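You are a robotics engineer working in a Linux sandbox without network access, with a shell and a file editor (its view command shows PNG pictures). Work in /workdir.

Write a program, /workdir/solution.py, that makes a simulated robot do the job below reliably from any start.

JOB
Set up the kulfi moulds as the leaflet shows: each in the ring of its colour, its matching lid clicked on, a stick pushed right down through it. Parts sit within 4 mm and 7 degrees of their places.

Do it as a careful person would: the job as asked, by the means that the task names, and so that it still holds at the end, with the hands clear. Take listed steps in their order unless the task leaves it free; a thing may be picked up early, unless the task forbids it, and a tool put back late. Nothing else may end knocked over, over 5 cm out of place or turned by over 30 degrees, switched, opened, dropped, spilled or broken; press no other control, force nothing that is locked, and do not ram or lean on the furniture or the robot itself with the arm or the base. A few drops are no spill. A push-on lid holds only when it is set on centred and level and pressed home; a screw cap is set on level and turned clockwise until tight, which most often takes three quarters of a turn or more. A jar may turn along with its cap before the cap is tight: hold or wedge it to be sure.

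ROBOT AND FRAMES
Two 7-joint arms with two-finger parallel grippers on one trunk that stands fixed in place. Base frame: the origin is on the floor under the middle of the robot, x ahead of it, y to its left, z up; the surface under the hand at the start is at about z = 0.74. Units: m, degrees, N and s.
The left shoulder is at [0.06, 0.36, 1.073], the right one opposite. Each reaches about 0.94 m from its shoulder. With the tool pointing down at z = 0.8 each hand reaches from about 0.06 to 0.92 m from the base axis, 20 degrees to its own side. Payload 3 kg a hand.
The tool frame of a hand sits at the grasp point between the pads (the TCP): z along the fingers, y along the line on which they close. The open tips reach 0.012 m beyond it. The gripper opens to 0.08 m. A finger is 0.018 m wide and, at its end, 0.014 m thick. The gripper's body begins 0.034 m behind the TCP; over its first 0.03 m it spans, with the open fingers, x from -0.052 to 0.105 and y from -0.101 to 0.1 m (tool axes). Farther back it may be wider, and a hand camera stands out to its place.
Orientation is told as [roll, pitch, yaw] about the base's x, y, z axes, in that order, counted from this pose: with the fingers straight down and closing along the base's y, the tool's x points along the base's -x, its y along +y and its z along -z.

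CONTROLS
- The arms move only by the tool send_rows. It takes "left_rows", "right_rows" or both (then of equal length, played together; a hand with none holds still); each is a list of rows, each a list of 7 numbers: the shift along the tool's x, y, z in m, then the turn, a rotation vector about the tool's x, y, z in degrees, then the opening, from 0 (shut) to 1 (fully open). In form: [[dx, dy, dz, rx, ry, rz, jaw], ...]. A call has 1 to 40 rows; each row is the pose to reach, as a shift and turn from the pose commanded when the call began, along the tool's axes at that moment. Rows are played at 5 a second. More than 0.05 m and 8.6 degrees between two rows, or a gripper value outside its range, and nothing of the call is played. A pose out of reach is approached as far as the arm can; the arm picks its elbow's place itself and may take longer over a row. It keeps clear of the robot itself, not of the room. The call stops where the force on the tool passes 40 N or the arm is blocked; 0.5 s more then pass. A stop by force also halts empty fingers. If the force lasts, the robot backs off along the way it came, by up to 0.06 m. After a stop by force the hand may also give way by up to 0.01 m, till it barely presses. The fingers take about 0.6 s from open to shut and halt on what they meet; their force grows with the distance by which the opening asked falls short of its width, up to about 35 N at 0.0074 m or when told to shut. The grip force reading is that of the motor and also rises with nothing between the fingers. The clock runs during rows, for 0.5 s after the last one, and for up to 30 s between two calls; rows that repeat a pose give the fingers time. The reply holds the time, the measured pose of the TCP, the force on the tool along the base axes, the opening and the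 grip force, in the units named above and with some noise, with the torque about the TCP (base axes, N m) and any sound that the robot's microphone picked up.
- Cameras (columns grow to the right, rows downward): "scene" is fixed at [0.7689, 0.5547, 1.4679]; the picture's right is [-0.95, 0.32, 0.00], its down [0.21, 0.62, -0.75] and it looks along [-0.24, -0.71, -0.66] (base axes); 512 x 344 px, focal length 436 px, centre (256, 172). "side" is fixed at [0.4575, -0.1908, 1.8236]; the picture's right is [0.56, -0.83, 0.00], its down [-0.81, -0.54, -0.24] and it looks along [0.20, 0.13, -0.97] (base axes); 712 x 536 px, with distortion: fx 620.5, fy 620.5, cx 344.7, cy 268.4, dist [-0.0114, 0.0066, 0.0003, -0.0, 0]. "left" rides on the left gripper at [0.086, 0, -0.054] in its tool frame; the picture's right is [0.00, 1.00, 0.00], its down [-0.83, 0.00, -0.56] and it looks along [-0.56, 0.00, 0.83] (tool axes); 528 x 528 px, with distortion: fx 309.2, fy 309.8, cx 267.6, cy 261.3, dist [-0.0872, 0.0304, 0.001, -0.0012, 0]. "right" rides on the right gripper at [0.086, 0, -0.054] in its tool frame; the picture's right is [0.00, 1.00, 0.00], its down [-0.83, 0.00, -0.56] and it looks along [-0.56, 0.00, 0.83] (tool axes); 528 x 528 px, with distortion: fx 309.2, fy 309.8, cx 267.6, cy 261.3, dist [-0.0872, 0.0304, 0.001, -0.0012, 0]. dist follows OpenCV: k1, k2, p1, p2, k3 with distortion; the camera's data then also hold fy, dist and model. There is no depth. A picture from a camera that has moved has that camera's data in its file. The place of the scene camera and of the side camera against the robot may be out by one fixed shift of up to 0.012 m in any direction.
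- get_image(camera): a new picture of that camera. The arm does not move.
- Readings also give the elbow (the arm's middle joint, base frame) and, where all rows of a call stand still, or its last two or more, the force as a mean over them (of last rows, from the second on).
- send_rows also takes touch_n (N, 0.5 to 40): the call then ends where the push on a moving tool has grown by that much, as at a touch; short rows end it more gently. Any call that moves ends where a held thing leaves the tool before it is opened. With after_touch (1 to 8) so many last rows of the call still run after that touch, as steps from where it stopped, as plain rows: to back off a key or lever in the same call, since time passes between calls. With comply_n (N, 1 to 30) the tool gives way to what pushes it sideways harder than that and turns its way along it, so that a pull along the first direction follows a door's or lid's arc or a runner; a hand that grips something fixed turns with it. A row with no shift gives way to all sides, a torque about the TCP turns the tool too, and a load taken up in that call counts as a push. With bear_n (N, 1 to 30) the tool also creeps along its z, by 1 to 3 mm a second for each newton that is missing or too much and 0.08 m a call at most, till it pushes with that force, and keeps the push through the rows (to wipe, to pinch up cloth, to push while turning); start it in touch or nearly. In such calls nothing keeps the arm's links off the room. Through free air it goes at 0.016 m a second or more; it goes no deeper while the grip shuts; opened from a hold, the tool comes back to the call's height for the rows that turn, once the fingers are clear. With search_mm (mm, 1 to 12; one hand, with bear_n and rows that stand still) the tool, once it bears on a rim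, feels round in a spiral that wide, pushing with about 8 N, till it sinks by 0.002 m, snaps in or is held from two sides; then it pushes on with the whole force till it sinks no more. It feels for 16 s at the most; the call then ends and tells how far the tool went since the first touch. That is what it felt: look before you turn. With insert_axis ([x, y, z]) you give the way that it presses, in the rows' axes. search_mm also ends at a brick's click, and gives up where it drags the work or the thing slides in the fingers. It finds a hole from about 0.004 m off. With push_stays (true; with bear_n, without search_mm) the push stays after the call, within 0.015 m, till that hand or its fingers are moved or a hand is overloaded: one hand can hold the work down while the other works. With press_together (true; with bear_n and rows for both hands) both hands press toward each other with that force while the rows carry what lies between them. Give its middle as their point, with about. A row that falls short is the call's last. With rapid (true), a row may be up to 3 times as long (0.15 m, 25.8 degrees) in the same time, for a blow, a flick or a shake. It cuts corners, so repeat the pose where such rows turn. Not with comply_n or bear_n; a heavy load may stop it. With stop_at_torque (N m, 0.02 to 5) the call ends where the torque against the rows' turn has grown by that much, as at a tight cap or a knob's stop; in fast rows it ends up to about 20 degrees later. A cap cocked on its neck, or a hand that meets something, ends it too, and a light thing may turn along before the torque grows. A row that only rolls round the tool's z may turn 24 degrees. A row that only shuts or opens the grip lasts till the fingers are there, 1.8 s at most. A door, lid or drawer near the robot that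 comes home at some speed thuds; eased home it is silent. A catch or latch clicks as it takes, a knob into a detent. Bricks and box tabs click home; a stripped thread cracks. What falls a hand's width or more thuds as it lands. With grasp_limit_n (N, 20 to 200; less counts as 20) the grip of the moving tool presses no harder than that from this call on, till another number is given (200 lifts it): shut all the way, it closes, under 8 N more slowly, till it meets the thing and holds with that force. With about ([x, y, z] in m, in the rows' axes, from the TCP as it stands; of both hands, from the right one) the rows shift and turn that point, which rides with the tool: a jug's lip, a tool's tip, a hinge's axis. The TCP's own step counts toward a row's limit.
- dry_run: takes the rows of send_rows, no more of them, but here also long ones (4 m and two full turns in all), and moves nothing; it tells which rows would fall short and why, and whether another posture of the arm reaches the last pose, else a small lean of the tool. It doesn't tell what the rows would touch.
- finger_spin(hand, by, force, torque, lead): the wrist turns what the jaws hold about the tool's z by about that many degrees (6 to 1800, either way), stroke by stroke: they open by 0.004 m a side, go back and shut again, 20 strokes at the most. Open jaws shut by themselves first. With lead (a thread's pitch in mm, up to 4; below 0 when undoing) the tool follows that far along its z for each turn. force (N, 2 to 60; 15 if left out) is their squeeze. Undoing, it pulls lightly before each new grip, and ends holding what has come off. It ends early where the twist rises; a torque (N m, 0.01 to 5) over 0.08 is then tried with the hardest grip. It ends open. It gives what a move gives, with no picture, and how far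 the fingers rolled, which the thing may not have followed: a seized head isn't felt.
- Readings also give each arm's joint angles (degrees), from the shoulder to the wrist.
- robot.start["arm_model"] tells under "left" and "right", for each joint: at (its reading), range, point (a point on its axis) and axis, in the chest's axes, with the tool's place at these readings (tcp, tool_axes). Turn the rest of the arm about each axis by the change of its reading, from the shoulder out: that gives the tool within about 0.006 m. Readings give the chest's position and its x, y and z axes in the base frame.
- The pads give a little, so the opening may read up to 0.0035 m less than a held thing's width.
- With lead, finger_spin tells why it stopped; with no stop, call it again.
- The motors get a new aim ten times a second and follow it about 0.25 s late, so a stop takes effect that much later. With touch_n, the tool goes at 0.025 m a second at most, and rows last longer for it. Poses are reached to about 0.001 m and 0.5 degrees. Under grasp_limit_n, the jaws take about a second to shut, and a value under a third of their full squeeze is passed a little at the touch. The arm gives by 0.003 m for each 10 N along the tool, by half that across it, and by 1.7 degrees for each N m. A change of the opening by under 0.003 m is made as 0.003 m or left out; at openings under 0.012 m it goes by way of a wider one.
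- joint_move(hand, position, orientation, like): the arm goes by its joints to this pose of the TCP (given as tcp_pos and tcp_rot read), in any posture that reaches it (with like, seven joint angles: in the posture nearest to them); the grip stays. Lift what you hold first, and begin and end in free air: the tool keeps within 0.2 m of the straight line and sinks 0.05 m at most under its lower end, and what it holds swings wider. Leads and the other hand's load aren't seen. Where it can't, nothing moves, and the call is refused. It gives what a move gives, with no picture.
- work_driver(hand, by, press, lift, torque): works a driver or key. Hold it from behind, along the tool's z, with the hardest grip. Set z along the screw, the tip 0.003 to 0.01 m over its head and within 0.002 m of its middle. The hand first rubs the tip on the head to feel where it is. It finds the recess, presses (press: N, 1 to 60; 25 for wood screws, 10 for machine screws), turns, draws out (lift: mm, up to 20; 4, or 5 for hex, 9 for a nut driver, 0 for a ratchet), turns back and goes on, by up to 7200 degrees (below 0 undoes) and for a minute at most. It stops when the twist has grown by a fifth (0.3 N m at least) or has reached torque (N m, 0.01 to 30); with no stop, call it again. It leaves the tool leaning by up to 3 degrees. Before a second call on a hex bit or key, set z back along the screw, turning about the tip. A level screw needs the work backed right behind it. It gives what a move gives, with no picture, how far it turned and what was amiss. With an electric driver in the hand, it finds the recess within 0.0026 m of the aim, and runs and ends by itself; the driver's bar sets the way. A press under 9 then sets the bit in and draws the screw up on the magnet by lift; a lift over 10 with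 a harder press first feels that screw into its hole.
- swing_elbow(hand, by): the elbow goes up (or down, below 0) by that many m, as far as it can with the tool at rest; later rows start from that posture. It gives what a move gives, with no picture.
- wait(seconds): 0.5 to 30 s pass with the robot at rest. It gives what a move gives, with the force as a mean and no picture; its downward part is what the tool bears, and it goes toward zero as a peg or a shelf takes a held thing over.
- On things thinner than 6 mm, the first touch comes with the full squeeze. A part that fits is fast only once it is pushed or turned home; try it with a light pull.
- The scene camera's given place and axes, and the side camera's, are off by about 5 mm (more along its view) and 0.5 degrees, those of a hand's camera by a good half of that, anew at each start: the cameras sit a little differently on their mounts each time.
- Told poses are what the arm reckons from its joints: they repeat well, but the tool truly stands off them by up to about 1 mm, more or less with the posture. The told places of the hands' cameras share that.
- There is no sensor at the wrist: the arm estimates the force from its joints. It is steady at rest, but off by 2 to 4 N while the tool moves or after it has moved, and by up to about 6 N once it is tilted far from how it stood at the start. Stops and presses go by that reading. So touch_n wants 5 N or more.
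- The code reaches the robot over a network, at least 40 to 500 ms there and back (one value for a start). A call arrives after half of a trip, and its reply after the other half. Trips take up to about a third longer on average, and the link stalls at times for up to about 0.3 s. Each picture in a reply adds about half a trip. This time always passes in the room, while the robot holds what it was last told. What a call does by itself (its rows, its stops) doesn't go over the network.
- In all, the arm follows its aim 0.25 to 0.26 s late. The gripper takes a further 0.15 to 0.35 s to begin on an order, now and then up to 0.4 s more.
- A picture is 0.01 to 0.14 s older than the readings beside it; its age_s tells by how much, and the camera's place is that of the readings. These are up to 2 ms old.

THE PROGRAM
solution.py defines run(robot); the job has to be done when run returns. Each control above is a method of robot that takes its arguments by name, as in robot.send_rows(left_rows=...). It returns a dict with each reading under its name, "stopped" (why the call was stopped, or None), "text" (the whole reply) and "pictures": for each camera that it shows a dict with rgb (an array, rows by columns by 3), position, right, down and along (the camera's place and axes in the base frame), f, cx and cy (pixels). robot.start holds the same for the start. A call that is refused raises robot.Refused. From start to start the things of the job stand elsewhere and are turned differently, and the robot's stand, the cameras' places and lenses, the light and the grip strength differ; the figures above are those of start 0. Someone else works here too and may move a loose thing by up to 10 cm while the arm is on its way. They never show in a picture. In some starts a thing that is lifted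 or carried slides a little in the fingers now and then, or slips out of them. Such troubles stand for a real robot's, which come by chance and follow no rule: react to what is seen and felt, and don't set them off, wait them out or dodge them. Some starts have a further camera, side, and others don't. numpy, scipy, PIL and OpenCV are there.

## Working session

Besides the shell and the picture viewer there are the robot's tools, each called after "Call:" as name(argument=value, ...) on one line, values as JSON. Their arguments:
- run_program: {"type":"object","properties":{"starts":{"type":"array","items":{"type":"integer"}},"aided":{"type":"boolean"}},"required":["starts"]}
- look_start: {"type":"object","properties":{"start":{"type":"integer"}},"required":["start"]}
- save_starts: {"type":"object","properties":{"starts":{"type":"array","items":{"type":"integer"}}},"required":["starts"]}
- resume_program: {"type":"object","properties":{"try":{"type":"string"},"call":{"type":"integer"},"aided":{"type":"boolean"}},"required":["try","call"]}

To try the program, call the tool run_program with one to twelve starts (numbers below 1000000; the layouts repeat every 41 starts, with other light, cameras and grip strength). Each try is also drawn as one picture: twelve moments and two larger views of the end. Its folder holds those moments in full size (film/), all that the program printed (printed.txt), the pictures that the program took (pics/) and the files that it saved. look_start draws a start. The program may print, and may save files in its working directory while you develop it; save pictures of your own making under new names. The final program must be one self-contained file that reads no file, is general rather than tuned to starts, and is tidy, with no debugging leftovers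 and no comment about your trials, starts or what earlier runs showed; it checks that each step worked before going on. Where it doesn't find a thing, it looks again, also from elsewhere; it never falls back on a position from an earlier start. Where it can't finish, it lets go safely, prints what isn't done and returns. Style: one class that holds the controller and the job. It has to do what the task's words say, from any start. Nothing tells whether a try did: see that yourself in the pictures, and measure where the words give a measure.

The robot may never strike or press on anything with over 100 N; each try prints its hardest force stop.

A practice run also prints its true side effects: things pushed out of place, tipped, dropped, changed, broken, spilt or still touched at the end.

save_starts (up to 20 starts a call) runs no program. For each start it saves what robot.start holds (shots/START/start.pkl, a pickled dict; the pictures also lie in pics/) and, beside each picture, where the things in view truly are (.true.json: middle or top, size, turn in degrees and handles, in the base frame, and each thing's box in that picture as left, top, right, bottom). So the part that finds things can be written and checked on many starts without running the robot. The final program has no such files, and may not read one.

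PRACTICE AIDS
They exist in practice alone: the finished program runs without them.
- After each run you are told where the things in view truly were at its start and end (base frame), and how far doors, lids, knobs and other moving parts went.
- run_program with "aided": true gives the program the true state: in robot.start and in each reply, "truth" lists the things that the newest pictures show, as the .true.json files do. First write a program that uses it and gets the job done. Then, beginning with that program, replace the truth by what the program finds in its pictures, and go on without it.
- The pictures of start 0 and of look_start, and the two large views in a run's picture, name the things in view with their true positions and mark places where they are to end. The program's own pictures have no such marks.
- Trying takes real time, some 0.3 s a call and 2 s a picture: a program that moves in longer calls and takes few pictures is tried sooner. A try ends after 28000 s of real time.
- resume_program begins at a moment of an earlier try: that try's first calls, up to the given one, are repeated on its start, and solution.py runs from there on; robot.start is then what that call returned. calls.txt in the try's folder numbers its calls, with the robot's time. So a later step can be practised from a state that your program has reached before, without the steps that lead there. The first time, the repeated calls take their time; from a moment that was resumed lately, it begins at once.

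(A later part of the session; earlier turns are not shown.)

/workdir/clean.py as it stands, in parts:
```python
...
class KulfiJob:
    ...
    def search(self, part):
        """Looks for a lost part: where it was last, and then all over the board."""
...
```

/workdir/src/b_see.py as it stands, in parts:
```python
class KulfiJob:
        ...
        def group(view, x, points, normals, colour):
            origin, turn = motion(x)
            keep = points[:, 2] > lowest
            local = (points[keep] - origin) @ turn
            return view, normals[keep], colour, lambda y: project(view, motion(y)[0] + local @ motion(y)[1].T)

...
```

```bash
cd /workdir; cat src/d_job.py; cat src/z_debug.py; cat tools/off.py
```

```text
    # ---------------------------------------------------------------- finding things

    def look_at(self, hand, point, yaw, tilt=-12.0, height=0.30):
        """Takes a picture with the point in the clear part of the hand camera's view."""
        pose = np.array([point[0], point[1], BOARD + height, yaw, tilt])
        pose[:3] -= heading(yaw) * (height * np.tan(np.radians(20.0 + tilt)) - 0.086)
        if not self.arms[hand].held:
            self.arms[hand].opening = FULL_OPENING
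        self.travel(hand, pose)
        return self.look(hand)

    def nearer_hand(self, point):
        return min(HANDS, key=lambda hand: np.linalg.norm(point[:2] - self.arms[hand].shoulder[:2])
                   + 0.08 * self.arms[hand].parked)

    def find_rack(self, views):
        """Seeks the rack in the given views, and then from above several places."""
        places = [np.array([0.68, y]) for y in (0.0, -0.25, 0.25, -0.45, 0.45)]
        while not self.spot_rack(views):
            if not places:
                raise RuntimeError("the rack was not found")
            views = [self.look_at(self.nearer_hand(places[0]), places.pop(0), 0.0)]

    def calibrate(self, hand):
        """Finds how a hand's camera really sits, from views of the rings at three yaws."""
        arm = self.arms[hand]
        for _ in range(3):
            facing = self.bearing(hand, self.rack)
            views = [self.look_at(hand, self.rack, facing + arm.side * turn, 0.0, height)
                     for turn, height in ((-100.0, 0.19), (-20.0, 0.23), (60.0, 0.19))]
            if self.fit_rack(views, (12, 8, 4, 3, 2, 2), arm.camera_error):
                return views
            self.find_rack(views)
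        raise RuntimeError("the rack's rings could not be made out")

    def survey(self):
        """Finds the rack and all parts, and calibrates both hand cameras."""
        self.find_rack([self.make_view(hand, self.robot.start["pictures"][hand]) for hand in HANDS])
        self.parts = [SimpleNamespace(name=f"{colour} ring's {kind}", kind=kind, ring=ring, state="lost",
                                      colour="bamboo" if kind == "stick" else colour, foot=None, axis=UP)
                      for kind in SHAPES for ring, colour in enumerate(self.order)]
        views = []
        for hand in reversed(HANDS):
            self.calibrate(hand)
            side = self.arms[hand].side
            views.append(self.look_at(hand, self.rack[:2] + [0.13, 0.04 * side], -30.0 * side, 0.0, 0.25))
            views.append(self.look_at(hand, self.rack[:2] + [0.07, 0.24 * side], 0.0))
        self.note_sticks(views)
        for part in self.parts:
            if part.kind != "stick":
                self.locate(views, part)

    def note_sticks(self, views):
        """Hands the sticks seen in the holder to the rings that need one, from right to left."""
        found = sorted(self.spot_sticks(views), key=lambda stick: stick.foot[1])
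        wanted = [part for part in self.parts if part.kind == "stick" and part.state in ("loose", "lost")]
        for part, stick in itertools.zip_longest(wanted, found[:len(wanted)]):
            part.state = "loose" if stick else "lost"
            if stick:
                part.foot, part.axis = stick.foot, stick.axis
        if len(found) > 3 and not self.fixtures:
            first, last = found[0].foot, found[-1].foot
            self.holder_yaw = yaw = np.degrees(np.arctan2(first[0] - last[0], last[1] - first[1]))
            middle = (first + last) / 2.0
            self.fixtures = [[*middle[:2], yaw, 0.014, 0.12, 0.0, BOARD + HOLDER_HEIGHT]] + [
                [*(middle + (0.185 + 0.024 * step) * heading(yaw))[:2], yaw, 0.1, 0.22, 0.0,
                 TABLE + 0.04 * (step + 1)] for step in range(7)]

    def search(self, part):
        """Looks for a lost part: where it was last, and then all over the board."""
        places = [self.rack[:2] + offset for offset in SEARCH_OFFSETS]
        if part.foot is not None:
            places = [part.foot[:2]] + sorted(places, key=lambda place: np.linalg.norm(place - part.foot[:2]))
        for place in places[:2]:
            hand = self.nearer_hand(place)
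            views = []
            for turn in (-35.0, 35.0):
                views.append(self.look_at(hand, place, self.bearing(hand, place) + turn))
            if part.kind == "stick":
                self.note_sticks(views)
            else:
                self.locate(views, part)
            if part.state != "lost":
                return
        raise RuntimeError("it was not found")

    def refresh(self, view):
        """Checks the loose moulds and lids against a view, and follows those that were moved."""
        for part in self.parts:
            if part.kind != "stick" and part.state in ("loose", "lost"):
                score, share = (0.0, 0.0) if part.state == "lost" else self.likeness(self.unexplained(view, part), part)
                if share < 0.5 or score < 0.5:
                    near = 0.14 if part.state == "loose" else np.inf
                    if not self.locate([view], part, near) and share > 0.8:
                        part.state = "lost"

    def sight(self, hand, part):
        """Looks at a loose part from the hand above it; true if it is still where it was."""
        view, before = self.look(hand), part.foot
        self.refresh(view)
        if part.state == "loose":
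            if part.kind == "stick":
                fitted = self.fit_stick([view], part, 0.002)
            else:
                fitted = self.fit_part([view], part, np.diag([0.004, 0.004, 0.0003]))
            if fitted.support > 0.4:
                part.foot, part.axis = fitted.foot, fitted.axis
            else:
                part.state = "lost"
        return part.state == "loose" and np.linalg.norm(part.foot - before) < 0.008

    # ---------------------------------------------------------------- taking a part

    def fetch(self, part):
        """Takes a part, looking at it twice on the way down, and lifts it."""
        shape = SHAPES[part.kind]
        for _ in range(5):
            if part.state == "lost":
                self.search(part)
            hand, pose = self.plan(part)
            self.arms[hand].opening = shape.opening
            self.travel(hand, raised(pose, HOVER))
            if self.approach(hand, part, pose[3], pose[4]):
                self.grip(hand, part)
                self.shift(hand, (0.04 if part.kind == "stick" else 0.015) * UP, step=0.008)
                return
        raise RuntimeError("it could not be approached")

    def approach(self, hand, part, yaw, tilt):
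        """Lowers the open fingers round a part; false if the scene has changed."""
        def clear():
            return self.sight(hand, part) and self.grasp_cost(hand, part, self.grasp_pose(part, yaw, tilt)) < np.inf

        if not clear():
            return False
        self.follow(hand, [raised(self.grasp_pose(part, yaw, tilt), SHAPES[part.kind].overlap + 0.014)], step=0.02)
        if not clear():
            return False
        offset = self.grasp_pose(part, yaw, tilt)[:3] - self.measured(hand)[0]
        if self.shift(hand, offset, touch_n=8.0):
            self.shift(hand, 0.04 * UP, step=0.01)
            return False
        return True

    # ---------------------------------------------------------------- setting a part

    def beneath(self, part):
        """The part that this one goes onto or into, if any."""
        index = [other.name for other in self.parts].index(part.name) - len(self.order)
        return self.parts[index] if index >= 0 else None

    def entry(self, part):
        """The middle of the opening at which a part's foot enters."""
        base = self.beneath(part)
        if base is None:
            return self.ring_centres(self.rack)[part.ring]
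        return base.foot + SHAPES[base.kind].length * base.axis

    def feel_grip(self, hand, view):
        """Measures how the held part sits between the fingers."""
        arm = self.arms[hand]
        across, closing, along = view.tool.T
        fitted = self.fit_part([view], arm.held, [0.001 * across, 0.0005 * closing, 0.003 * along],
                               [0.04 * closing, 0.005 * across], view.tcp, (12, 8, 4, 2, 2))
        if fitted.support < 0.35:
            raise RuntimeError("its place in the fingers could not be made out")
        arm.grip = (view.tool.T @ (fitted.foot - view.tcp), view.tool.T @ fitted.axis)
        self.carry_along(hand, view.tcp, view.tool)

    def fit_seated(self, views, part):
        """Fits a part that stands in the rack, where it can only lean a little."""
        views = [self.without(view, self.in_front(view, part)) for view in views]
        pivot = self.ring_centres(self.rack)[part.ring]
        return self.fit_part(views, part, np.diag([0.001, 0.001, 0.0004]), 0.02 * np.eye(3)[:2], pivot,
                             (6, 4, 2, 2), PLATE + 0.012)

    def in_front(self, view, part):
        """The held parts, and those in the rack that may hide some of this one."""
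        def distance(other):
            return np.linalg.norm(other.foot[:2] - view.position[:2])

        return self.held_parts() + [other for other in self.parts if other.state == "set"
                                    and other.ring != part.ring and distance(other) < distance(part)]

    def sight_entry(self, view, part):
        """Measures the opening for a held part."""
        base = self.beneath(part)
        if base is None:
            placed = [other for other in self.parts if other.state in ("held", "set")]
            if not self.fit_rack([self.without(view, placed)], (8, 4, 2, 2)):
                raise RuntimeError("the rack is not where it was")
            return
        fitted = self.fit_seated([view], base)
        if fitted.support < 0.4:
            raise RuntimeError(f"the {base.name} is not where it was")
        base.foot, base.axis = fitted.foot, fitted.axis

    def line_up(self, hand, part):
        """Brings the held part upright just over its opening; returns the level shift still due."""
        arm, shape = self.arms[hand], SHAPES[part.kind]
        cost, yaw = self.best_placing(hand, part, arm.grip, self.seat(part), arm.yaw)
        if cost == np.inf:
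            raise RuntimeError("there is no room for the hand at its place")
        self.travel(hand, self.holding_pose(arm.grip, self.entry(part) + shape.hover * UP, yaw))
        view = self.look(hand)
        self.feel_grip(hand, view)
        self.sight_entry(view, part)
        for _ in range(4):
            self.follow(hand, [self.holding_pose(arm.grip, self.entry(part) + 0.008 * UP, yaw)], step=0.015)
            self.feel_grip(hand, self.look(hand))
            offset = (self.entry(part) - part.foot) * [1.0, 1.0, 0.0]
            if np.linalg.norm(offset) < 0.002 and lean(part.axis) < 1.5:
                return offset
        raise RuntimeError("it could not be lined up")

    def lower_to_touch(self, hand, part, height):
        """Lowers the held part till it touches or its foot is at a height; true on a touch."""
        return self.shift(hand, (height - part.foot[2]) * UP, step=0.004, touch_n=6.0)

    def seat_mould(self, hand, part):
        seat = SHAPES["mould"].seat
        self.lower_to_touch(hand, part, seat - 0.005)
        return part.foot[2] < seat + 0.003

    def click_lid(self, hand, part):
        """Presses the lid harder step by step till it snaps."""
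        seat, slack, pressed = SHAPES["lid"].seat, self.push(hand), 0.0
        self.lower_to_touch(hand, part, seat - 0.004)
        clicked = "snap" in self.reading.get("heard", "")
        while not clicked and part.foot[2] < seat + 0.0045 and self.push(hand) - slack < 30.0 and pressed < 0.03:
            pressed += 0.003
            stopped = self.shift(hand, -0.003 * UP, step=0.001)
            clicked = "snap" in self.reading.get("heard", "")
            if stopped:
                break
        self.unload(hand, slack)
        return clicked

    def push_stick(self, hand, part):
        """Pushes the stick through the lid till it stands on the mould's bottom."""
        seat, slack, mouth = SHAPES["stick"].seat, self.push(hand), self.entry(part)[2]
        self.lower_to_touch(hand, part, mouth - 0.010)
        if part.foot[2] > mouth - 0.002:
            return False
        for _ in range(12):
            height, force = part.foot[2], self.push(hand)
            stopped = self.shift(hand, -np.clip(height - seat, 0.003, 0.045) * UP, step=0.004)
            stalled = height - part.foot[2] < 0.0008 and self.push(hand) > force + 2.0
            if stopped or self.push(hand) - slack > 32.0 or stalled and part.foot[2] < seat + 0.003:
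                break
        down = part.foot[2] < seat + 0.003
        self.unload(hand, slack)
        return down

    def unload(self, hand, slack):
        """Eases off till the tool barely presses."""
        for _ in range(4):
            excess = self.push(hand) - slack - 2.0
            if excess < 2.0:
                return
            self.shift(hand, ARM_GIVE * excess * UP, step=0.004)

    def install(self, hand, part):
        """Sets the held part in its place, lets go, and looks whether it stays."""
        shape = SHAPES[part.kind]
        offset = self.line_up(hand, part)
        if np.linalg.norm(offset) > 0.0004:
            self.shift(hand, offset)
        home = {"mould": self.seat_mould, "lid": self.click_lid, "stick": self.push_stick}[part.kind](hand, part)
        if not home:
            self.shift(hand, (self.entry(part)[2] + 0.012 - part.foot[2]) * UP)
            raise RuntimeError("it did not go home")
        self.release(hand, shape.release)
        self.shift(hand, 0.07 * UP, step=0.015)
        part.foot, part.axis, part.state = self.seat(part), UP, "set"
        if not self.sits([self.look(hand)], part):
            part.state = "lost"
            raise RuntimeError("it does not sit in its place")

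    def sits(self, views, part):
        """Whether the views show a part in its place; if so, notes its exact pose."""
        fitted = self.fit_seated(views, part)
        middle = fitted.foot + (fitted.axis - UP) * SHAPES[part.kind].length / 2.0
        if fitted.support < 0.3 or np.linalg.norm(middle - self.seat(part)) > 0.004 or lean(fitted.axis) > 7.0:
            return False
        part.foot, part.axis = fitted.foot, fitted.axis
        return True

    # ---------------------------------------------------------------- the job

    def holder_of(self, part):
        return next(hand for hand in HANDS if self.arms[hand].held is part)

    def set_up(self, part):
        """Takes a part to its place, trying anew after a setback."""
        for _ in range(ATTEMPTS):
            try:
                if part.state != "held":
                    self.fetch(part)
                self.install(self.holder_of(part), part)
                return
            except (RuntimeError, self.robot.Refused) as setback:
                print(f"Setback with the {part.name}: {setback}")
                if "not found" in str(setback):
                    break
        if part.state == "held":
            raise RuntimeError(f"the {part.name} could not be set")

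    def run(self):
        try:
            self.survey()
            for part in self.parts:
                if not self.beneath(part) or self.beneath(part).state == "set":
                    self.set_up(part)
        except (RuntimeError, self.robot.Refused) as failure:
            print(f"Stopped: {failure}")
        for hand in HANDS:
            if not self.arms[hand].parked:
                self.park(hand)
        missing = [part.name for part in self.parts if part.state != "set"]
        print("Not done: " + ", ".join(missing) if missing or not self.parts else "All six moulds are set up.")


def run(robot):
    KulfiJob(robot).run()


# ======================================================================= development wrapper
import pickle as _pickle, time as _time, traceback as _tb
_Base = KulfiJob
def _r(v, n=4): return np.round(np.asarray(v, float), n).tolist()
class KulfiJob(_Base):
    _n = 0; _truth = None
    def t(self): return "%6.1f" % self.reading["time_s"]
    def send(self, hand, rows, **options):
        try:
            return super().send(hand, rows, **options)
        finally:
            r = self.reading
            held = self.arms[hand].held
            print(self.t(), " send", hand[0], len(rows), _r(self.pose(hand)[:3]), _r(self.pose(hand)[3:], 1), "F", r[hand + "_contact_force"], "w", r[hand + "_grip_width"], r[hand + "_grasp_force"],
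                  "q", _r(r[hand + "_joint angles"], 0), ("foot %s" % _r(held.foot)) if held else "", options.get("touch_n", ""), ("STOP " + r["stopped"][:110]) if r["stopped"] else "", ("HEARD " + r["heard"]) if "heard" in r else "")
    def look(self, camera):
        reply = self.robot.get_image(camera=camera)
        self._truth = reply.get("truth")
        self._n += 1
        state = dict(camera=camera, picture=reply["pictures"][camera], truth=self._truth, reading={k: v for k, v in self.reading.items() if k not in ("pictures", "truth")},
                     job={k: v for k, v in vars(self).items() if k not in ("robot", "reading", "_truth")})
        _pickle.dump(state, open("look_%03d.pkl" % self._n, "wb"))
        print(self.t(), " look", self._n, camera)
        return self.make_view(camera, reply["pictures"][camera])
    def err(self, part):
        if not self._truth or part.foot is None: return ""
        name = {"mould": part.colour + " mould", "lid": part.colour + " mould lid", "stick": "bamboo stick"}[part.kind]
        mid = part.foot + part.axis * SHAPES[part.kind].length / 2
        c = [t for t in self._truth if t["name"] == name]
        if not c: return "(no truth)"
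        t = min(c, key=lambda t: np.linalg.norm(mid - t["centre"]))
        return "err %s true tilt %s" % (_r((mid - t["centre"]) * 1000, 1), t["tilt"])
    def calibrate(self, hand):
        v = super().calibrate(hand); e = self.arms[hand].camera_error
        print("CALIB", hand, _r(e[:3] * 1000, 2), _r(np.degrees(e[3:]), 2), "rack", _r(self.rack)); return v
    def survey(self):
        try: super().survey()
        finally:
            for p in self.parts: print("SURVEY", p.name, p.state, None if p.foot is None else _r(p.foot), self.err(p))
    def plan(self, part):
        t = _time.time(); hand, pose = super().plan(part)
        print("PLAN", part.name, hand, _r(pose), "%.1fs" % (_time.time() - t)); return hand, pose
    def sight(self, hand, part):
        before = {p.name: (p.state, p.foot) for p in self.parts}
        ok = super().sight(hand, part)
        print("SIGHT", part.name, ok, part.state, _r(part.foot), self.err(part))
        for p in self.parts:
            s, f = before[p.name]
            if s != p.state or (f is not None and np.linalg.norm(f - p.foot) > 0.006):
                print("  CHANGED", p.name, s, "->", p.state, None if f is None else _r(f), None if p.foot is None else _r(p.foot), self.err(p))
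        return ok
    def fit_part(self, views, part, *a, **k):
        f = _Base.fit_part(views, part, *a, **k); self._support = f.support; return f
    def feel_grip(self, hand, view):
        arm = self.arms[hand]; g = arm.grip
        try: super().feel_grip(hand, view)
        finally:
            pitch = lambda a: np.degrees(np.arctan2(-a[0], -a[2]))
            print("GRIP", arm.held.name, "support %.2f" % self._support, "dfoot", _r((arm.grip[0] - g[0]) * 1000, 1), "dpitch %.1f" % (pitch(arm.grip[1]) - pitch(g[1])), "lean %.1f" % lean(arm.held.axis), self.err(arm.held))
    def sight_entry(self, view, part):
        e = self.entry(part)
        try: super().sight_entry(view, part)
        finally:
            b = self.beneath(part)
            print("ENTRY", part.name, _r(self.entry(part)), "moved", _r((self.entry(part) - e) * 1000, 1), ("support %.2f " % self._support + self.err(b)) if b else "")
    def sits(self, views, part):
        ok = super().sits(views, part)
        print("SITS", part.name, ok, "support %.2f" % self._support, _r((part.foot - self.seat(part)) * 1000, 1), "lean %.1f" % lean(part.axis), self.err(part)); return ok
    def raise_elbow(self, hand):
        q = self.reading[hand + "_joint angles"]; super().raise_elbow(hand)
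        if q != self.reading[hand + "_joint angles"]: print(self.t(), "ELBOW", q, self.reading[hand + "_joint angles"], self.reading["stopped"])
import sys,pickle,json,time,glob,os,copy
sys.path.insert(0,'/workdir/tools'); from sheet import sheet
exec(open('/workdir/clean.py').read())
def load(run,n):
    d=pickle.load(open(f'/workdir/runs/{run}/look_{n:03d}.pkl','rb'))
    job=KulfiJob.__new__(KulfiJob); vars(job).update(d['job']); job.reading=d['reading']
    view=job.make_view(d['camera'],d['picture']); view.rgb=d['picture']['rgb']; view.truth=d['truth']
    return job,view
def bgr(view): return cv2.cvtColor(view.rgb,cv2.COLOR_RGB2BGR)
def grey(m): return cv2.cvtColor(np.clip(m*255,0,255).astype(np.uint8),cv2.COLOR_GRAY2BGR)
def draw(im,view,part,col=(255,255,255)):
    for q in project(view,outline(view,part.kind,part.foot,part.axis)[0]): cv2.circle(im,tuple(np.round(q*4).astype(int)),2,col,-1,cv2.LINE_AA,2)
    return im
def tname(part): return {"mould": part.colour + " mould", "lid": part.colour + " mould lid", "stick": "bamboo stick"}[part.kind]
def terr(part,truth):
    mid=part.foot+part.axis*SHAPES[part.kind].length/2; c=[t for t in truth if t['name']==tname(part)]
    if not c: return None
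    return min((mid-t['centre'] for t in c),key=np.linalg.norm)*1000
def loadmany(run,ns,state=None):
    job,_=load(run,state or ns[-1]); views=[]
    for n in ns:
        d=pickle.load(open(f'/workdir/runs/{run}/look_{n:03d}.pkl','rb')); job.reading=d['reading']
        v=job.make_view(d['camera'],d['picture']); v.rgb=d['picture']['rgb']; v.truth=d['truth']; views.append(v)
    return job,views
```

```bash
cd /workdir; ls runs; ls runs/008_start0 runs/008_start0/pics; ls runs/007_start3 | head -30; cat tools/sheet.py tools/looks.py tools/crops.py; nproc; free -g
```

```text
003_start0
004_start0
005_start0
006_start0
007_start1
007_start2
007_start3
007_start4
008_start0
runs/008_start0:
calls.txt
film
film.png
log.txt
pics
printed.txt
solution.py

runs/008_start0/pics:
000_left.json
000_left.png
000_right.json
000_right.png
000_scene.json
000_scene.png
000_side.json
000_side.png
009_right.json
009_right.png
010_scene.json
010_scene.png
017_left.json
017_left.png
018_scene.json
018_scene.png
029_left.json
029_left.png
030_scene.json
030_scene.png
037_right.json
037_right.png
038_scene.json
038_scene.png
049_right.json
049_right.png
050_scene.json
050_scene.png
057_left.json
057_left.png
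058_scene.json
058_scene.png
069_left.json
069_left.png
070_scene.json
070_scene.png
077_right.json
077_right.png
078_scene.json
078_scene.png
calls.txt
film
film.png
look_001.pkl
look_002.pkl
look_003.pkl
look_004.pkl
look_005.pkl
look_006.pkl
look_007.pkl
look_008.pkl
look_009.pkl
look_010.pkl
look_011.pkl
look_012.pkl
look_013.pkl
look_014.pkl
look_015.pkl
look_016.pkl
look_017.pkl
look_018.pkl
look_019.pkl
look_020.pkl
look_021.pkl
look_022.pkl
look_023.pkl
look_024.pkl
look_025.pkl
look_026.pkl
look_027.pkl
import sys, cv2, numpy as np
def sheet(paths, out, cols=3, scale=1.0, labels=None):
    ims=[]
    for i,p in enumerate(paths):
        im=cv2.imread(p) if isinstance(p,str) else p
        if im is None: continue
        im=cv2.resize(im,None,fx=scale,fy=scale,interpolation=cv2.INTER_AREA if scale<1 else cv2.INTER_CUBIC)
        lab=labels[i] if labels else (p if isinstance(p,str) else str(i))
        cv2.putText(im,lab[-40:],(3,14),0,0.45,(0,255,255),1)
        ims.append(im)
    h=max(i.shape[0] for i in ims); w=max(i.shape[1] for i in ims)
    rows=(len(ims)+cols-1)//cols
    S=np.zeros((rows*h,cols*w,3),np.uint8)
    for k,im in enumerate(ims):
        r,c=divmod(k,cols); S[r*h:r*h+im.shape[0],c*w:c*w+im.shape[1]]=im
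    cv2.imwrite(out,S)
if __name__=='__main__':
    sheet(sys.argv[4:],sys.argv[1],int(sys.argv[2]),float(sys.argv[3]))
import sys,pickle,cv2,numpy as np
sys.path.insert(0,'tools'); from sheet import sheet
run=sys.argv[1]; ns=[int(a) for a in sys.argv[4:]]
ims=[cv2.cvtColor(pickle.load(open(f'runs/{run}/look_{n:03d}.pkl','rb'))['picture']['rgb'],cv2.COLOR_RGB2BGR) for n in ns]
sheet(ims,'view/looks.png',int(sys.argv[2]),float(sys.argv[3]),[f'{run} {n}' for n in ns])
import sys,pickle,cv2,numpy as np
sys.path.insert(0,'tools'); from sheet import sheet
x0,x1,y0,y1=map(int,sys.argv[1].split(',')); ims=[];labs=[]
for a in sys.argv[4:]:
    run,ns=a.split(':')
    for n in ns.split(','):
        ims.append(cv2.cvtColor(pickle.load(open(f'runs/{run}/look_{int(n):03d}.pkl','rb'))['picture']['rgb'],cv2.COLOR_RGB2BGR)[y0:y1,x0:x1]); labs.append(f'{run[-7:]} {n}')
sheet(ims,'view/looks.png',int(sys.argv[2]),float(sys.argv[3]),labs)
2
               total        used        free      shared  buff/cache   available
Mem:               3           0           3           0           0           3
Swap:              0           0           0
```

View /workdir/start0/pics/000_side.png

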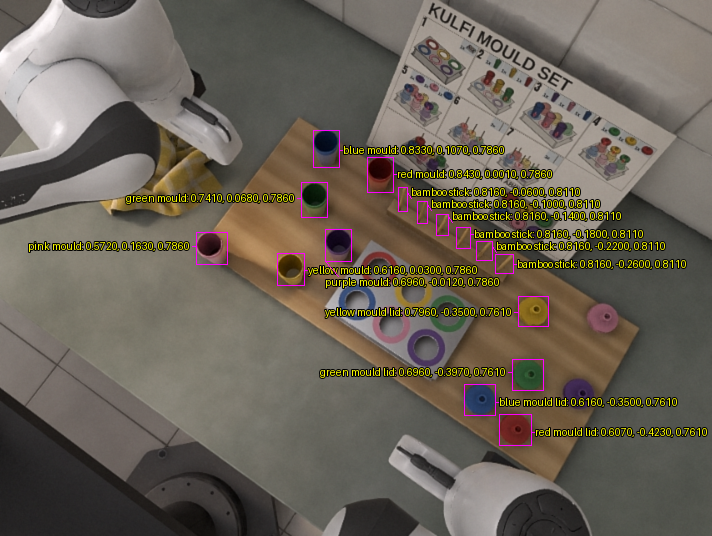

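```bash
cd /workdir; python3 tools/sheet.py view/looks.png 4 0.75 runs/008_start0/pics/009_right.png runs/008_start0/pics/010_scene.png runs/008_start0/pics/017_left.png runs/008_start0/pics/018_scene.png runs/008_start0/pics/049_right.png runs/008_start0/pics/050_scene.png runs/008_start0/pics/069_left.png runs/008_start0/pics/070_scene.png; tail -60 runs/008_start0/solution.py; cat runs/008_start0/log.txt | cut -c1-220 | head -40
```

```text
        return next(hand for hand in HANDS if self.arms[hand].held is part)

    def set_up(self, part):
        """Takes a part to its place, trying anew after a setback."""
        for _ in range(ATTEMPTS):
            try:
                if part.state != "held":
                    self.fetch(part)
                self.install(self.holder_of(part), part)
                return
            except (RuntimeError, self.robot.Refused) as setback:
                print(f"Setback with the {part.name}: {setback}")
                if "not found" in str(setback):
                    break
        if part.state == "held":
            raise RuntimeError(f"the {part.name} could not be set")

    def run(self):
        try:
            self.survey()
            for part in self.parts:
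                if not self.beneath(part) or self.beneath(part).state == "set":
                    self.set_up(part)
        except (RuntimeError, self.robot.Refused) as failure:
            print(f"Stopped: {failure}")
        for hand in HANDS:
            if not self.arms[hand].parked:
                self.park(hand)
        missing = [part.name for part in self.parts if part.state != "set"]
        print("Not done: " + ", ".join(missing) if missing or not self.parts else "All six moulds are set up.")


def run(robot):
    KulfiJob(robot).run()

def run(robot):
    j=KulfiJob(robot); log=open('log.txt','w')
    def st(tag,h):
        r=j.reading; print(tag,h,np.round(j.pose(h),4).tolist(),'q',np.round(r[h+'_joint angles']).tolist(),'F',r[h+'_contact_force'],r['stopped'],file=log,flush=True)
    def go(h,p,tag):
        try: j.follow(h,[np.array(p,float)])
        except (RuntimeError,robot.Refused) as e: print('  !!',tag,e,file=log); st(tag,h); print('   ',j.reading['text'][-300:],file=log); return False
        st(tag,h); return True
    for h in HANDS: j.park(h)
    for A,B,a,b,d,oa,ob,z in (('left','right',42,42,0.039,0.035,0.060,0.90),('right','left',42,42,0.039,0.035,0.06,0.90),('left','right',85,85,0.030,0.050,0.028,0.93),('right','left',65,65,0.030,0.050,0.028,0.93)):
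        print('CASE',A,a,b,file=log)
        M=np.array([0.43,0.0,z]); sa=j.arms[A].side
        j.arms[A].opening=oa; j.arms[B].opening=ob
        pa=np.array([*M,-90*sa,a]); pb=np.array([*M,90*sa,b]); zb=tool_axes(pb)[:,2]
        go(A,pa+[0,0.12*sa,0.05,0,0],'A near'); go(A,pa,'A')
        for gap in (0.14,0.09,d+0.03,d+0.02,d+0.01,d,d-0.005):
            p=pb.copy(); p[:3]-=gap*zb
            if not go(B,p,'B %.3f'%gap): break
            if gap==0.09: j.look(B); j.look('scene')
        j.look(A); j.look('scene')
        p=pb.copy(); p[:3]-=0.14*zb; go(B,p,'B back')
        for h in (B,A): go(h,[0.40,0.45*j.arms[h].side,1.05,0,0],'park')
    for h in HANDS:
        j.reading=robot.swing_elbow(hand=h,by=-0.03); st('elbow down',h)
        j.reading=robot.swing_elbow(hand=h,by=0.1); st('elbow up',h)
CASE left 42 42
A near left [0.4306, 0.1197, 0.9502, -90.1662, 42.0003] q [97.0, -32.0, -75.0, 158.0, 28.0, 17.0, -95.0] F [1.1, 1.0, -0.7] None
A left [0.4296, 0.0007, 0.9, -90.0677, 42.0011] q [142.0, -36.0, -102.0, 147.0, 33.0, 1.0, -94.0] F [0.8, 1.6, -0.3] None
B 0.140 right [0.43, -0.0939, 1.0034, 90.2, 42.1] q [84.0, -27.0, -55.0, 154.0, 37.0, 25.0, -94.0] F [-2.4, -0.1, -1.0] None
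B 0.090 right [0.4302, -0.0605, 0.9674, 90.1, 42.0] q [104.0, -22.0, -70.0, 151.0, 49.0, 20.0, -103.0] F [-1.0, 0.1, -0.4] None
B 0.069 right [0.4298, -0.046, 0.9517, 89.6328, 41.6003] q [115.0, -20.0, -78.0, 149.0, 55.0, 17.0, -107.0] F [-2.4, -0.5, 0.2] None
B 0.059 right [0.43, -0.0393, 0.9436, 90.1, 42.1] q [121.0, -21.0, -83.0, 148.0, 57.0, 16.0, -109.0] F [-1.2, -2.0, -2.0] None
B 0.049 right [0.4305, -0.0326, 0.9363, 90.1, 42.1] q [127.0, -22.0, -88.0, 148.0, 58.0, 14.0, -110.0] F [-1.6, -1.1, -1.2] None
B 0.039 right [0.43, -0.0261, 0.929, 90.1, 42.1] q [131.0, -23.0, -92.0, 147.0, 58.0, 12.0, -111.0] F [-2.5, -2.0, -0.8] None
B 0.034 right [0.4303, -0.0223, 0.9254, 90.1, 42.1] q [134.0, -24.0, -94.0, 146.0, 58.0, 11.0, -111.0] F [-2.1, -2.6, -0.2] None
B back right [0.4288, -0.0944, 1.0037, 89.6, 42.1] q [83.0, -26.0, -54.0, 154.0, 38.0, 25.0, -94.0] F [-1.6, 0.2, 0.0] None
park right [0.4007, -0.4498, 1.0513, -0.0007, 0.1] q [-7.0, -34.0, -7.0, 154.0, -5.0, 60.0, -11.0] F [0.5, 0.5, 0.0] None
park left [0.3978, 0.4504, 1.0504, 0.3, 0.0] q [-3.0, -35.0, -11.0, 155.0, -7.0, 60.0, -8.0] F [-0.8, 0.3, -1.1] None
CASE right 42 42
A near right [0.4305, -0.1196, 0.9514, 89.867, 42.1001] q [95.0, -29.0, -72.0, 157.0, 36.0, 19.0, -101.0] F [-1.4, -1.3, 0.4] None
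A right [0.4295, 0.0002, 0.9004, 89.9659, 42.1003] q [143.0, -35.0, -102.0, 146.0, 43.0, 1.0, -102.0] F [-1.9, 0.5, -1.2] None
B 0.140 left [0.4292, 0.0926, 1.004, -90.1332, 41.9001] q [87.0, -29.0, -58.0, 155.0, 32.0, 24.0, -90.0] F [0.1, 1.0, -1.0] None
B 0.090 left [0.4302, 0.0598, 0.9669, -90.1332, 41.9001] q [107.0, -27.0, -74.0, 152.0, 39.0, 16.0, -96.0] F [-0.2, 0.6, -0.6] None
B 0.069 left [0.43, 0.0471, 0.9514, -90.0332, 41.9001] q [116.0, -27.0, -81.0, 151.0, 42.0, 13.0, -98.0] F [-0.1, 0.0, -0.4] None
B 0.059 left [0.4298, 0.0395, 0.9436, -90.0349, 42.4003] q [121.0, -28.0, -85.0, 150.0, 42.0, 11.0, -100.0] F [1.4, 1.4, -0.7] None
B 0.049 left [0.4298, 0.033, 0.9365, -90.0332, 41.9001] q [126.0, -28.0, -88.0, 150.0, 43.0, 9.0, -100.0] F [0.1, 1.9, -0.4] None
B 0.039 left [0.4301, 0.0261, 0.9291, -90.1, 41.9] q [130.0, -30.0, -92.0, 149.0, 43.0, 8.0, -100.0] F [0.7, 0.7, -0.7] None
B 0.034 left [0.4303, 0.0222, 0.925, -89.6, 41.9] q [132.0, -30.0, -93.0, 149.0, 43.0, 6.0, -100.0] F [0.9, 0.8, 1.4] None
B back left [0.4301, 0.0943, 1.004, -89.9673, 42.3001] q [87.0, -30.0, -59.0, 155.0, 31.0, 23.0, -90.0] F [1.0, 0.4, -1.2] None
park left [0.4005, 0.4501, 1.0512, -0.1007, -0.2] q [-4.0, -34.0, -10.0, 154.0, -7.0, 60.0, -9.0] F [0.3, 0.0, -0.9] None
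park right [0.4008, -0.4503, 1.0498, 0.1, -0.3] q [-6.0, -34.0, -9.0, 154.0, -6.0, 60.0, -10.0] F [-0.9, -0.2, 0.4] None
CASE left 85 85
A near left [0.4306, 0.1201, 0.98, -90.009, 84.7036] q [39.0, 2.0, -32.0, 152.0, 94.0, 83.0, -154.0] F [2.6, -0.9, -1.9] None
A left [0.429, -0.0005, 0.9308, -90.102, 85.3003] q [49.0, 16.0, -23.0, 144.0, 115.0, 82.0, -158.0] F [1.5, -0.6, -2.8] None
B 0.140 right [0.4308, -0.1395, 0.9415, 89.9067, 84.9023] q [30.0, 10.0, -26.0, 151.0, 94.0, 88.0, -160.0] F [-2.7, -0.8, -3.3] None
B 0.090 right [0.4296, -0.0894, 0.9382, 90.0032, 84.9005] q [33.0, 10.0, -21.0, 150.0, 101.0, 84.0, -159.0] F [-4.9, 0.6, -3.1] None
B 0.060 right [0.4305, -0.06, 0.9356, 89.9036, 84.9006] q [35.0, 12.0, -18.0, 148.0, 106.0, 83.0, -159.0] F [-4.3, 0.5, -3.0] None
B 0.050 right [0.4294, -0.0496, 0.9343, 89.8908, 85.5062] q [36.0, 13.0, -17.0, 148.0, 107.0, 83.0, -159.0] F [-3.5, -1.2, -3.7] None
B 0.040 right [0.43, -0.0404, 0.9336, 90.5032, 84.9005] q [36.0, 13.0, -17.0, 147.0, 108.0, 82.0, -159.0] F [-3.7, -0.5, -4.0] None
B 0.030 right [0.4304, -0.0299, 0.9325, 89.9033, 84.8005] q [37.0, 13.0, -16.0, 146.0, 110.0, 81.0, -159.0] F [-4.8, 0.3, -4.2] None
B 0.025 right [0.4303, -0.0252, 0.9326, 90.0032, 84.9005] q [37.0, 13.0, -15.0, 146.0, 110.0, 80.0, -159.0] F [-4.4, -2.9, -3.8] None
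B back right [0.4293, -0.1385, 0.9413, 89.794, 85.2021] q [27.0, 9.0, -24.0, 151.0, 94.0, 88.0, -160.0] F [-3.1, 0.1, -3.0] None
park right [0.4003, -0.4499, 1.0502, 0.1, 0.1] q [-40.0, -37.0, 24.0, 154.0, 16.0, 61.0, -28.0] F [0.6, 0.2, 0.3] None
park left [0.4002, 0.4505, 1.049, -0.0003, -0.2] q [-36.0, -36.0, 20.0, 154.0, 13.0, 61.0, -26.0] F [0.5, 0.9, -1.3] None
CASE right 65 65
```

View /workdir/view/looks.png

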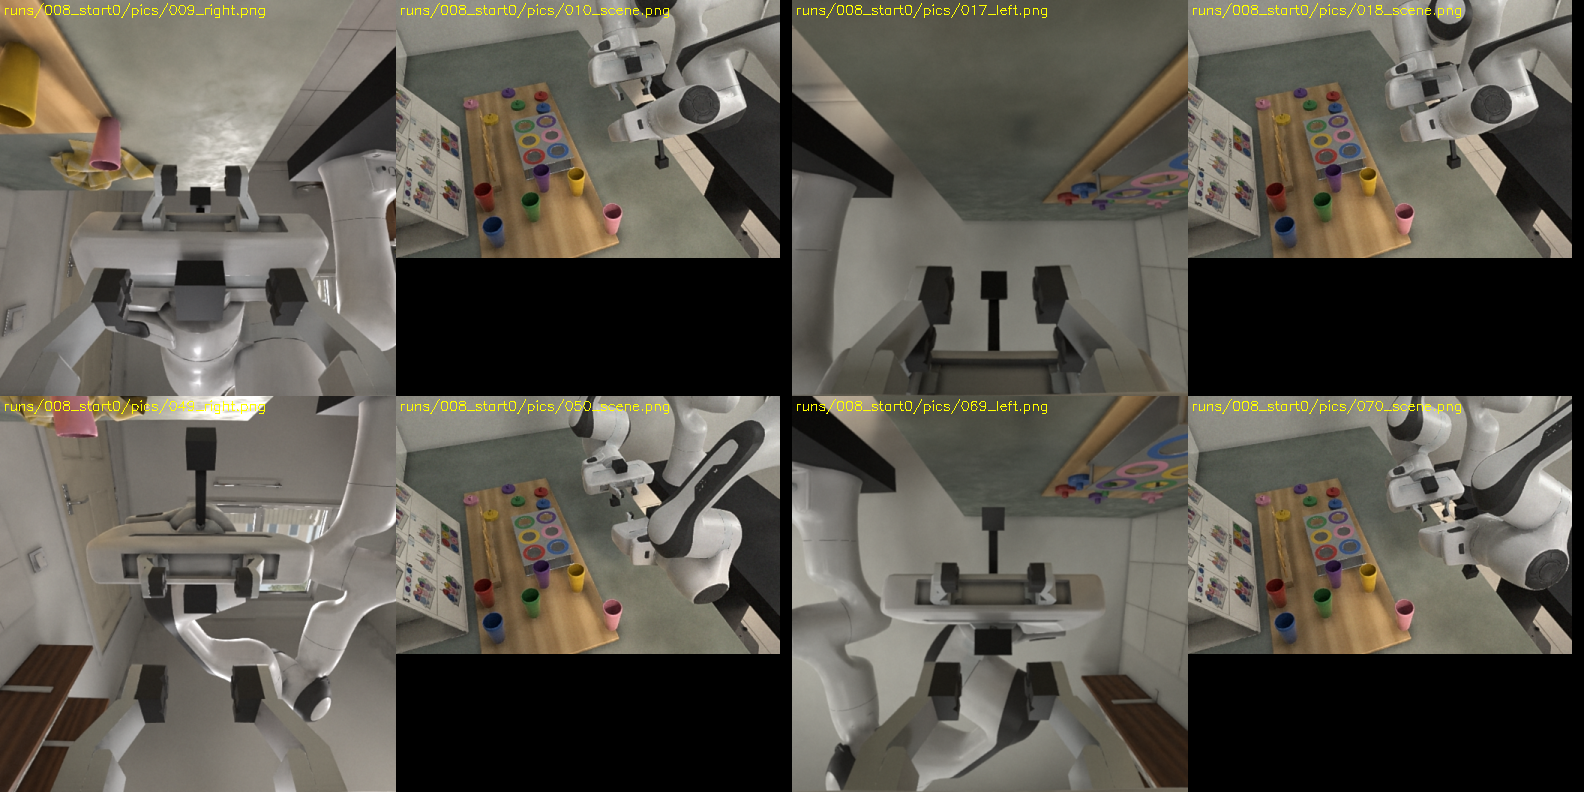

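```bash
cd /workdir; for r in 006_start0 007_start1 007_start2 007_start3 007_start4; do echo == $r; grep -E "Setback|STOP the held|HEARD thud|Not done|All six|Stopped" runs/$r/printed.txt | cut -c1-200 | head -12; grep -E "^GRIP" runs/$r/printed.txt | awk '{print}' | python3 -c "
import sys,re
for l in sys.stdin:
    m=re.search(r'dfoot \[(.*?)\]',l); v=[float(x) for x in m.group(1).split(',')]
    if abs(v[2])>2.5: print('   ',l.strip()[:140])
"; done
```

```text
== 006_start0
Setback with the green ring's mould: it was not found
Setback with the green ring's mould: it was not found
Setback with the green ring's mould: it was not found
Setback with the green ring's mould: it was not found
Setback with the green ring's mould: it was not found
Stopped: the green ring's mould could not be set
Not done: green ring's mould, yellow ring's mould, red ring's mould, purple ring's mould, pink ring's mould, blue ring's mould, green ring's lid, yellow ring's lid, red ring's lid, purple ring's lid, 
== 007_start1
Setback with the green ring's stick: no hand can take it to its place
Setback with the green ring's stick: no hand can take it to its place
Setback with the green ring's stick: no hand can take it to its place
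Setback with the green ring's stick: no hand can take it to its place
Setback with the green ring's stick: no hand can take it to its place
Setback with the yellow ring's stick: no hand can take it to its place
Setback with the yellow ring's stick: no hand can take it to its place
Setback with the yellow ring's stick: no hand can take it to its place
Setback with the yellow ring's stick: no hand can take it to its place
Setback with the yellow ring's stick: no hand can take it to its place
Setback with the red ring's stick: it was not found
Setback with the purple ring's stick: it was not found
== 007_start2
Setback with the yellow ring's mould: it was not found
Setback with the purple ring's stick: it did not go home
Setback with the purple ring's stick: its place in the fingers could not be made out
Setback with the purple ring's stick: its place in the fingers could not be made out
Setback with the purple ring's stick: its place in the fingers could not be made out
Setback with the purple ring's stick: its place in the fingers could not be made out
Stopped: the purple ring's stick could not be set
Not done: yellow ring's mould, yellow ring's lid, yellow ring's stick, purple ring's stick, pink ring's stick, blue ring's stick
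    GRIP green ring's lid support 0.83 dfoot [0.3, 0.4, 3.2] dpitch -0.1 lean 1.0 err [0.8, 0.6, 1.2] true tilt 0
== 007_start3
 204.9  send l 12 [0.6778, 0.1013, 0.9158] [-28.0, 0.1] F [1.0, -1.1, 0.4] w 0.0184 0.0 q [24.0, 31.0, -2.0, 99.0, 1.0, 50.0, -6.0]   STOP stopped in row 7 (left hand): the held thing left the tool; t
Setback with the blue ring's mould: it slipped out of the fingers
Setback with the blue ring's mould: it was not found
Setback with the green ring's stick: it could not be lined up
Setback with the green ring's stick: the green ring's lid is not where it was
Setback with the green ring's stick: the green ring's lid is not where it was
Setback with the green ring's stick: the green ring's lid is not where it was
Setback with the green ring's stick: the green ring's lid is not where it was
Stopped: the green ring's stick could not be set
Not done: blue ring's mould, blue ring's lid, green ring's stick, yellow ring's stick, red ring's stick, purple ring's stick, pink ring's stick, blue ring's stick
    GRIP purple ring's lid support 0.94 dfoot [0.2, -0.5, 6.7] dpitch -0.6 lean 0.4 (no truth)
    GRIP green ring's stick support 0.85 dfoot [2.6, 0.3, -3.7] dpitch 1.4 lean 0.7 err [-4.0, -2.2, 26.3] true tilt 1
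    GRIP green ring's stick support 0.75 dfoot [4.0, 0.1, -3.8] dpitch 2.2 lean 2.1 err [-6.3, -2.9, 32.0] true tilt 1
== 007_start4
Setback with the green ring's mould: the arm was stopped on its way
Setback with the green ring's mould: it slipped out of the fingers
Setback with the green ring's mould: it was not found
Setback with the yellow ring's lid: the arm was stopped on its way
Setback with the yellow ring's lid: the arm was stopped on its way
Setback with the yellow ring's lid: the arm was stopped on its way
Setback with the yellow ring's lid: the arm was stopped on its way
Setback with the yellow ring's lid: the arm was stopped on its way
Setback with the pink ring's stick: no hand can take it to its place
Setback with the pink ring's stick: no hand can take it to its place
Setback with the pink ring's stick: no hand can take it to its place
Setback with the pink ring's stick: no hand can take it to its place
```

```bash
cd /workdir; grep -B8 -A3 "STOP the held" runs/007_start3/printed.txt | cut -c1-230 | head -30;  grep -B6 -A2 "STOP the held" runs/007_start4/printed.txt | cut -c1-230 | head -20
```

```text
(no output)
```

```bash
cd /workdir; grep -B9 -A2 "slipped out" runs/007_start3/printed.txt | cut -c1-260;  grep -B12 -A2 "slipped out" runs/007_start4/printed.txt | cut -c1-260; grep -n "left the tool" runs/007_start3/calls.txt | head -2 | cut -c1-400
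```

```text
SIGHT blue ring's mould True loose [0.8206, 0.2385, 0.7489] err [0.6, 0.5, 0.4] true tilt 0
 193.8  send l 5 [0.821, 0.2393, 0.8499] [-9.8, 0.0] F [-1.0, -0.5, -0.1] w 0.0641 0.0 q [12.0, 57.0, -4.0, 64.0, 4.0, 60.0, -3.0]    
 193.8  look 41 left
SIGHT blue ring's mould True loose [0.8207, 0.2383, 0.749] err [0.7, 0.3, 0.5] true tilt 0
 196.6  send l 9 [0.8206, 0.2384, 0.8163] [-9.8, 0.0] F [0.0, -1.0, 1.0] w 0.0641 0.0 q [12.0, 60.0, -4.0, 63.0, 4.0, 58.0, -2.0]  8.0  
 199.5  send l 5 [0.8208, 0.2384, 0.8169] [-9.8, 0.0] F [0.0, -0.5, 4.3] w 0.0418 18.7 q [12.0, 60.0, -4.0, 63.0, 4.0, 58.0, -2.0]    
 200.9  send l 4 [0.8205, 0.2384, 0.8311] [-9.8, 0.0] F [-1.3, -1.0, -2.4] w 0.0418 18.2 q [12.0, 58.0, -4.0, 64.0, 4.0, 58.0, -2.0] foot [0.8204, 0.2384, 0.7632]   
 202.6  send l 5 [0.8206, 0.2379, 0.9163] [-9.8, 0.0] F [1.2, -2.5, -2.7] w 0.0418 18.7 q [13.0, 52.0, -7.0, 63.0, 6.0, 66.0, -3.0] foot [0.8205, 0.2379, 0.8484]   
 204.9  send l 12 [0.6778, 0.1013, 0.9158] [-28.0, 0.1] F [1.0, -1.1, 0.4] w 0.0184 0.0 q [24.0, 31.0, -2.0, 99.0, 1.0, 50.0, -6.0]   STOP stopped in row 7 (left hand): the held thing left the tool; the commanded pose is now the measured one HEARD thud
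Setback with the blue ring's mould: it slipped out of the fingers
 206.8  send l 6 [0.7006, 0.0644, 1.0486] [-57.6, -12.0] F [-0.5, -1.3, 0.5] w 0.0797 0.0 q [25.0, 39.0, 2.0, 63.0, -8.0, 88.0, -30.0]    
 206.8  look 42 left
  46.1  look 11 left
SIGHT green ring's mould True loose [0.7198, 0.3391, 0.7489] err [0.8, 0.1, 0.4] true tilt 0
  CHANGED purple ring's mould lost -> loose None [0.6817, 0.2342, 0.7488] err [0.7, -0.8, 0.3] true tilt 0
  48.1  send l 5 [0.7201, 0.3389, 0.8494] [-0.1, -0.0] F [-0.5, 0.5, 1.7] w 0.0641 0.1 q [14.0, 36.0, -14.0, 101.0, 12.0, 44.0, -5.0]    
  48.1  look 12 left
SIGHT green ring's mould True loose [0.7202, 0.339, 0.7492] err [1.2, 0.0, 0.7] true tilt 0
  50.9  send l 9 [0.72, 0.3381, 0.816] [-0.1, -0.0] F [-0.6, -0.1, 3.0] w 0.0641 0.1 q [14.0, 40.0, -13.0, 101.0, 12.0, 40.0, -6.0]  8.0  
  53.5  send l 5 [0.7202, 0.3384, 0.8165] [-0.1, -0.1] F [-0.8, -1.0, 2.6] w 0.0418 17.1 q [13.0, 40.0, -12.0, 101.0, 12.0, 41.0, -6.0]    
  54.9  send l 4 [0.7205, 0.3383, 0.8309] [-0.1, -0.1] F [-0.9, 1.2, -0.3] w 0.0418 18.2 q [13.0, 38.0, -13.0, 101.0, 12.0, 42.0, -6.0] foot [0.7205, 0.3381, 0.7636]   
  56.3  send l 5 [0.7199, 0.3387, 0.9014] [-0.1, -0.0] F [-1.8, -0.9, 1.8] w 0.0252 0.0 q [14.0, 31.0, -14.0, 101.0, 10.0, 48.0, -4.0] foot [0.72, 0.3385, 0.8341]  STOP stopped in row 4 (left hand): the held thing left the tool; the commanded pose is now the m
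Setback with the green ring's mould: the arm was stopped on its way
  57.4  send l 2 [0.7198, 0.3385, 0.9089] [-0.1, 0.2] F [-1.2, 0.3, 1.8] w 0.0 0.1 q [14.0, 30.0, -14.0, 101.0, 10.0, 49.0, -4.0]    
Setback with the green ring's mould: it slipped out of the fingers
  59.4  send l 7 [0.7559, 0.3113, 1.0498] [-36.9, -12.1] F [0.1, 1.2, 0.7] w 0.0795 0.1 q [12.0, 37.0, -9.0, 67.0, -1.0, 87.0, -33.0]    
  59.4  look 13 left
```

```bash
cd /workdir; for r in 007_start1 007_start2 007_start3 007_start4; do echo == $r; grep -B1 -E "^GRIP.*stick" runs/$r/printed.txt | grep -v "^--" | paste - - | awk '{ $1=""; print }' | cut -c1-150; done
```

```text
== 007_start1
== 007_start2
 look 72 right GRIP green ring's stick support 0.71 dfoot [2.1, 0.4, -0.7] dpitch 1.1 lean 1.4 err [-1.1, 0.5, 0.2] true tilt 0
 look 73 right GRIP green ring's stick support 0.80 dfoot [-2.7, 0.0, -0.0] dpitch -1.4 lean 1.6 err [0.6, 0.8, 0.1] true tilt 1
 look 74 right GRIP green ring's stick support 0.82 dfoot [0.2, -0.1, -0.1] dpitch 0.0 lean 0.0 err [0.4, 0.7, 0.7] true tilt 0
 look 78 right GRIP red ring's stick support 0.67 dfoot [2.7, 0.3, -0.3] dpitch 1.4 lean 1.5 err [-1.3, 0.2, 0.6] true tilt 0
 look 79 right GRIP red ring's stick support 0.85 dfoot [-3.7, -0.0, -0.2] dpitch -1.7 lean 1.1 err [-0.2, 1.4, 0.7] true tilt 1
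 look 80 right GRIP red ring's stick support 0.90 dfoot [0.0, -0.0, 0.2] dpitch 0.1 lean 0.0 err [0.1, 1.4, -0.1] true tilt 0
 look 84 right GRIP purple ring's stick support 0.91 dfoot [1.3, 0.1, 0.8] dpitch 0.6 lean 0.0 err [-0.8, 0.9, 5.1] true tilt 0
 look 85 right GRIP purple ring's stick support 0.94 dfoot [0.1, 0.1, 0.2] dpitch 0.1 lean 0.0 err [-0.6, 0.4, 5.5] true tilt 1
 look 86 right GRIP purple ring's stick support 0.14 dfoot [0.0, 0.0, 0.0] dpitch 0.0 lean 0.0 err [0.8, 0.9, 5.6] true tilt 1
 look 87 right GRIP purple ring's stick support 0.15 dfoot [0.0, 0.0, 0.0] dpitch 0.0 lean 0.0 err [1.0, 0.5, 5.5] true tilt 1
 look 88 right GRIP purple ring's stick support 0.16 dfoot [0.0, 0.0, 0.0] dpitch 0.0 lean 0.0 err [0.9, 0.9, 5.5] true tilt 0
 look 89 right GRIP purple ring's stick support 0.14 dfoot [0.0, 0.0, 0.0] dpitch 0.0 lean 0.0 err [0.2, 1.2, 5.3] true tilt 1
== 007_start3
 look 78 right GRIP green ring's stick support 0.79 dfoot [1.4, -0.2, -1.1] dpitch 0.7 lean 0.0 err [-0.8, -0.3, 22.8] true tilt 1
 look 79 right GRIP green ring's stick support 0.73 dfoot [5.2, 0.6, 0.5] dpitch 2.5 lean 2.4 err [-0.8, -0.7, 22.3] true tilt 1
 look 80 right GRIP green ring's stick support 0.77 dfoot [2.5, -0.1, -0.1] dpitch 1.2 lean 0.0 err [-1.5, -0.9, 22.2] true tilt 1
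 look 81 right GRIP green ring's stick support 0.79 dfoot [3.3, 0.1, 0.2] dpitch 1.6 lean 1.2 err [-1.5, -0.9, 21.6] true tilt 1
 look 82 right GRIP green ring's stick support 0.80 dfoot [3.8, 0.0, -2.2] dpitch 1.9 lean 1.0 err [-2.1, -1.1, 23.3] true tilt 1
 look 83 right GRIP green ring's stick support 0.85 dfoot [2.6, 0.3, -3.7] dpitch 1.4 lean 0.7 err [-4.0, -2.2, 26.3] true tilt 1
 look 84 right GRIP green ring's stick support 0.77 dfoot [3.8, 0.3, -2.4] dpitch 1.9 lean 0.8 err [-4.4, -1.9, 27.6] true tilt 1
 look 85 right GRIP green ring's stick support 0.79 dfoot [3.4, 0.2, -1.8] dpitch 1.8 lean 0.8 err [-5.1, -1.8, 28.4] true tilt 1
 look 86 right GRIP green ring's stick support 0.75 dfoot [4.0, 0.1, -3.8] dpitch 2.2 lean 2.1 err [-6.3, -2.9, 32.0] true tilt 1
== 007_start4
 look 73 right GRIP red ring's stick support 0.93 dfoot [-0.9, 0.3, -0.4] dpitch -0.4 lean 0.0 err [-0.2, 0.3, 0.4] true tilt 0
 look 74 right GRIP red ring's stick support 0.93 dfoot [0.0, -0.0, 0.1] dpitch 0.0 lean 0.0 err [-0.4, 0.3, 1.1] true tilt 0
 look 78 left GRIP purple ring's stick support 0.81 dfoot [0.7, -1.1, -1.0] dpitch 0.4 lean 1.1 err [1.0, -1.3, 1.3] true tilt 0
 look 79 left GRIP purple ring's stick support 0.88 dfoot [0.1, 0.0, 0.0] dpitch 0.1 lean 0.0 err [1.6, -1.2, 0.8] true tilt 0
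 look 83 left GRIP blue ring's stick support 0.76 dfoot [0.7, -1.0, -1.2] dpitch 0.4 lean 0.0 err [1.8, -1.1, 0.7] true tilt 0
 look 84 left GRIP blue ring's stick support 0.80 dfoot [-0.0, 0.1, -0.1] dpitch -0.0 lean 0.0 err [2.1, -0.5, 1.3] true tilt 1
```

```bash
cd /workdir; python3 tools/crops.py 200,335,100,400 10 1.15 007_start2:72,73,78,84,85 007_start3:78,79 007_start4:73,78,83
```

```text
(no output)
```

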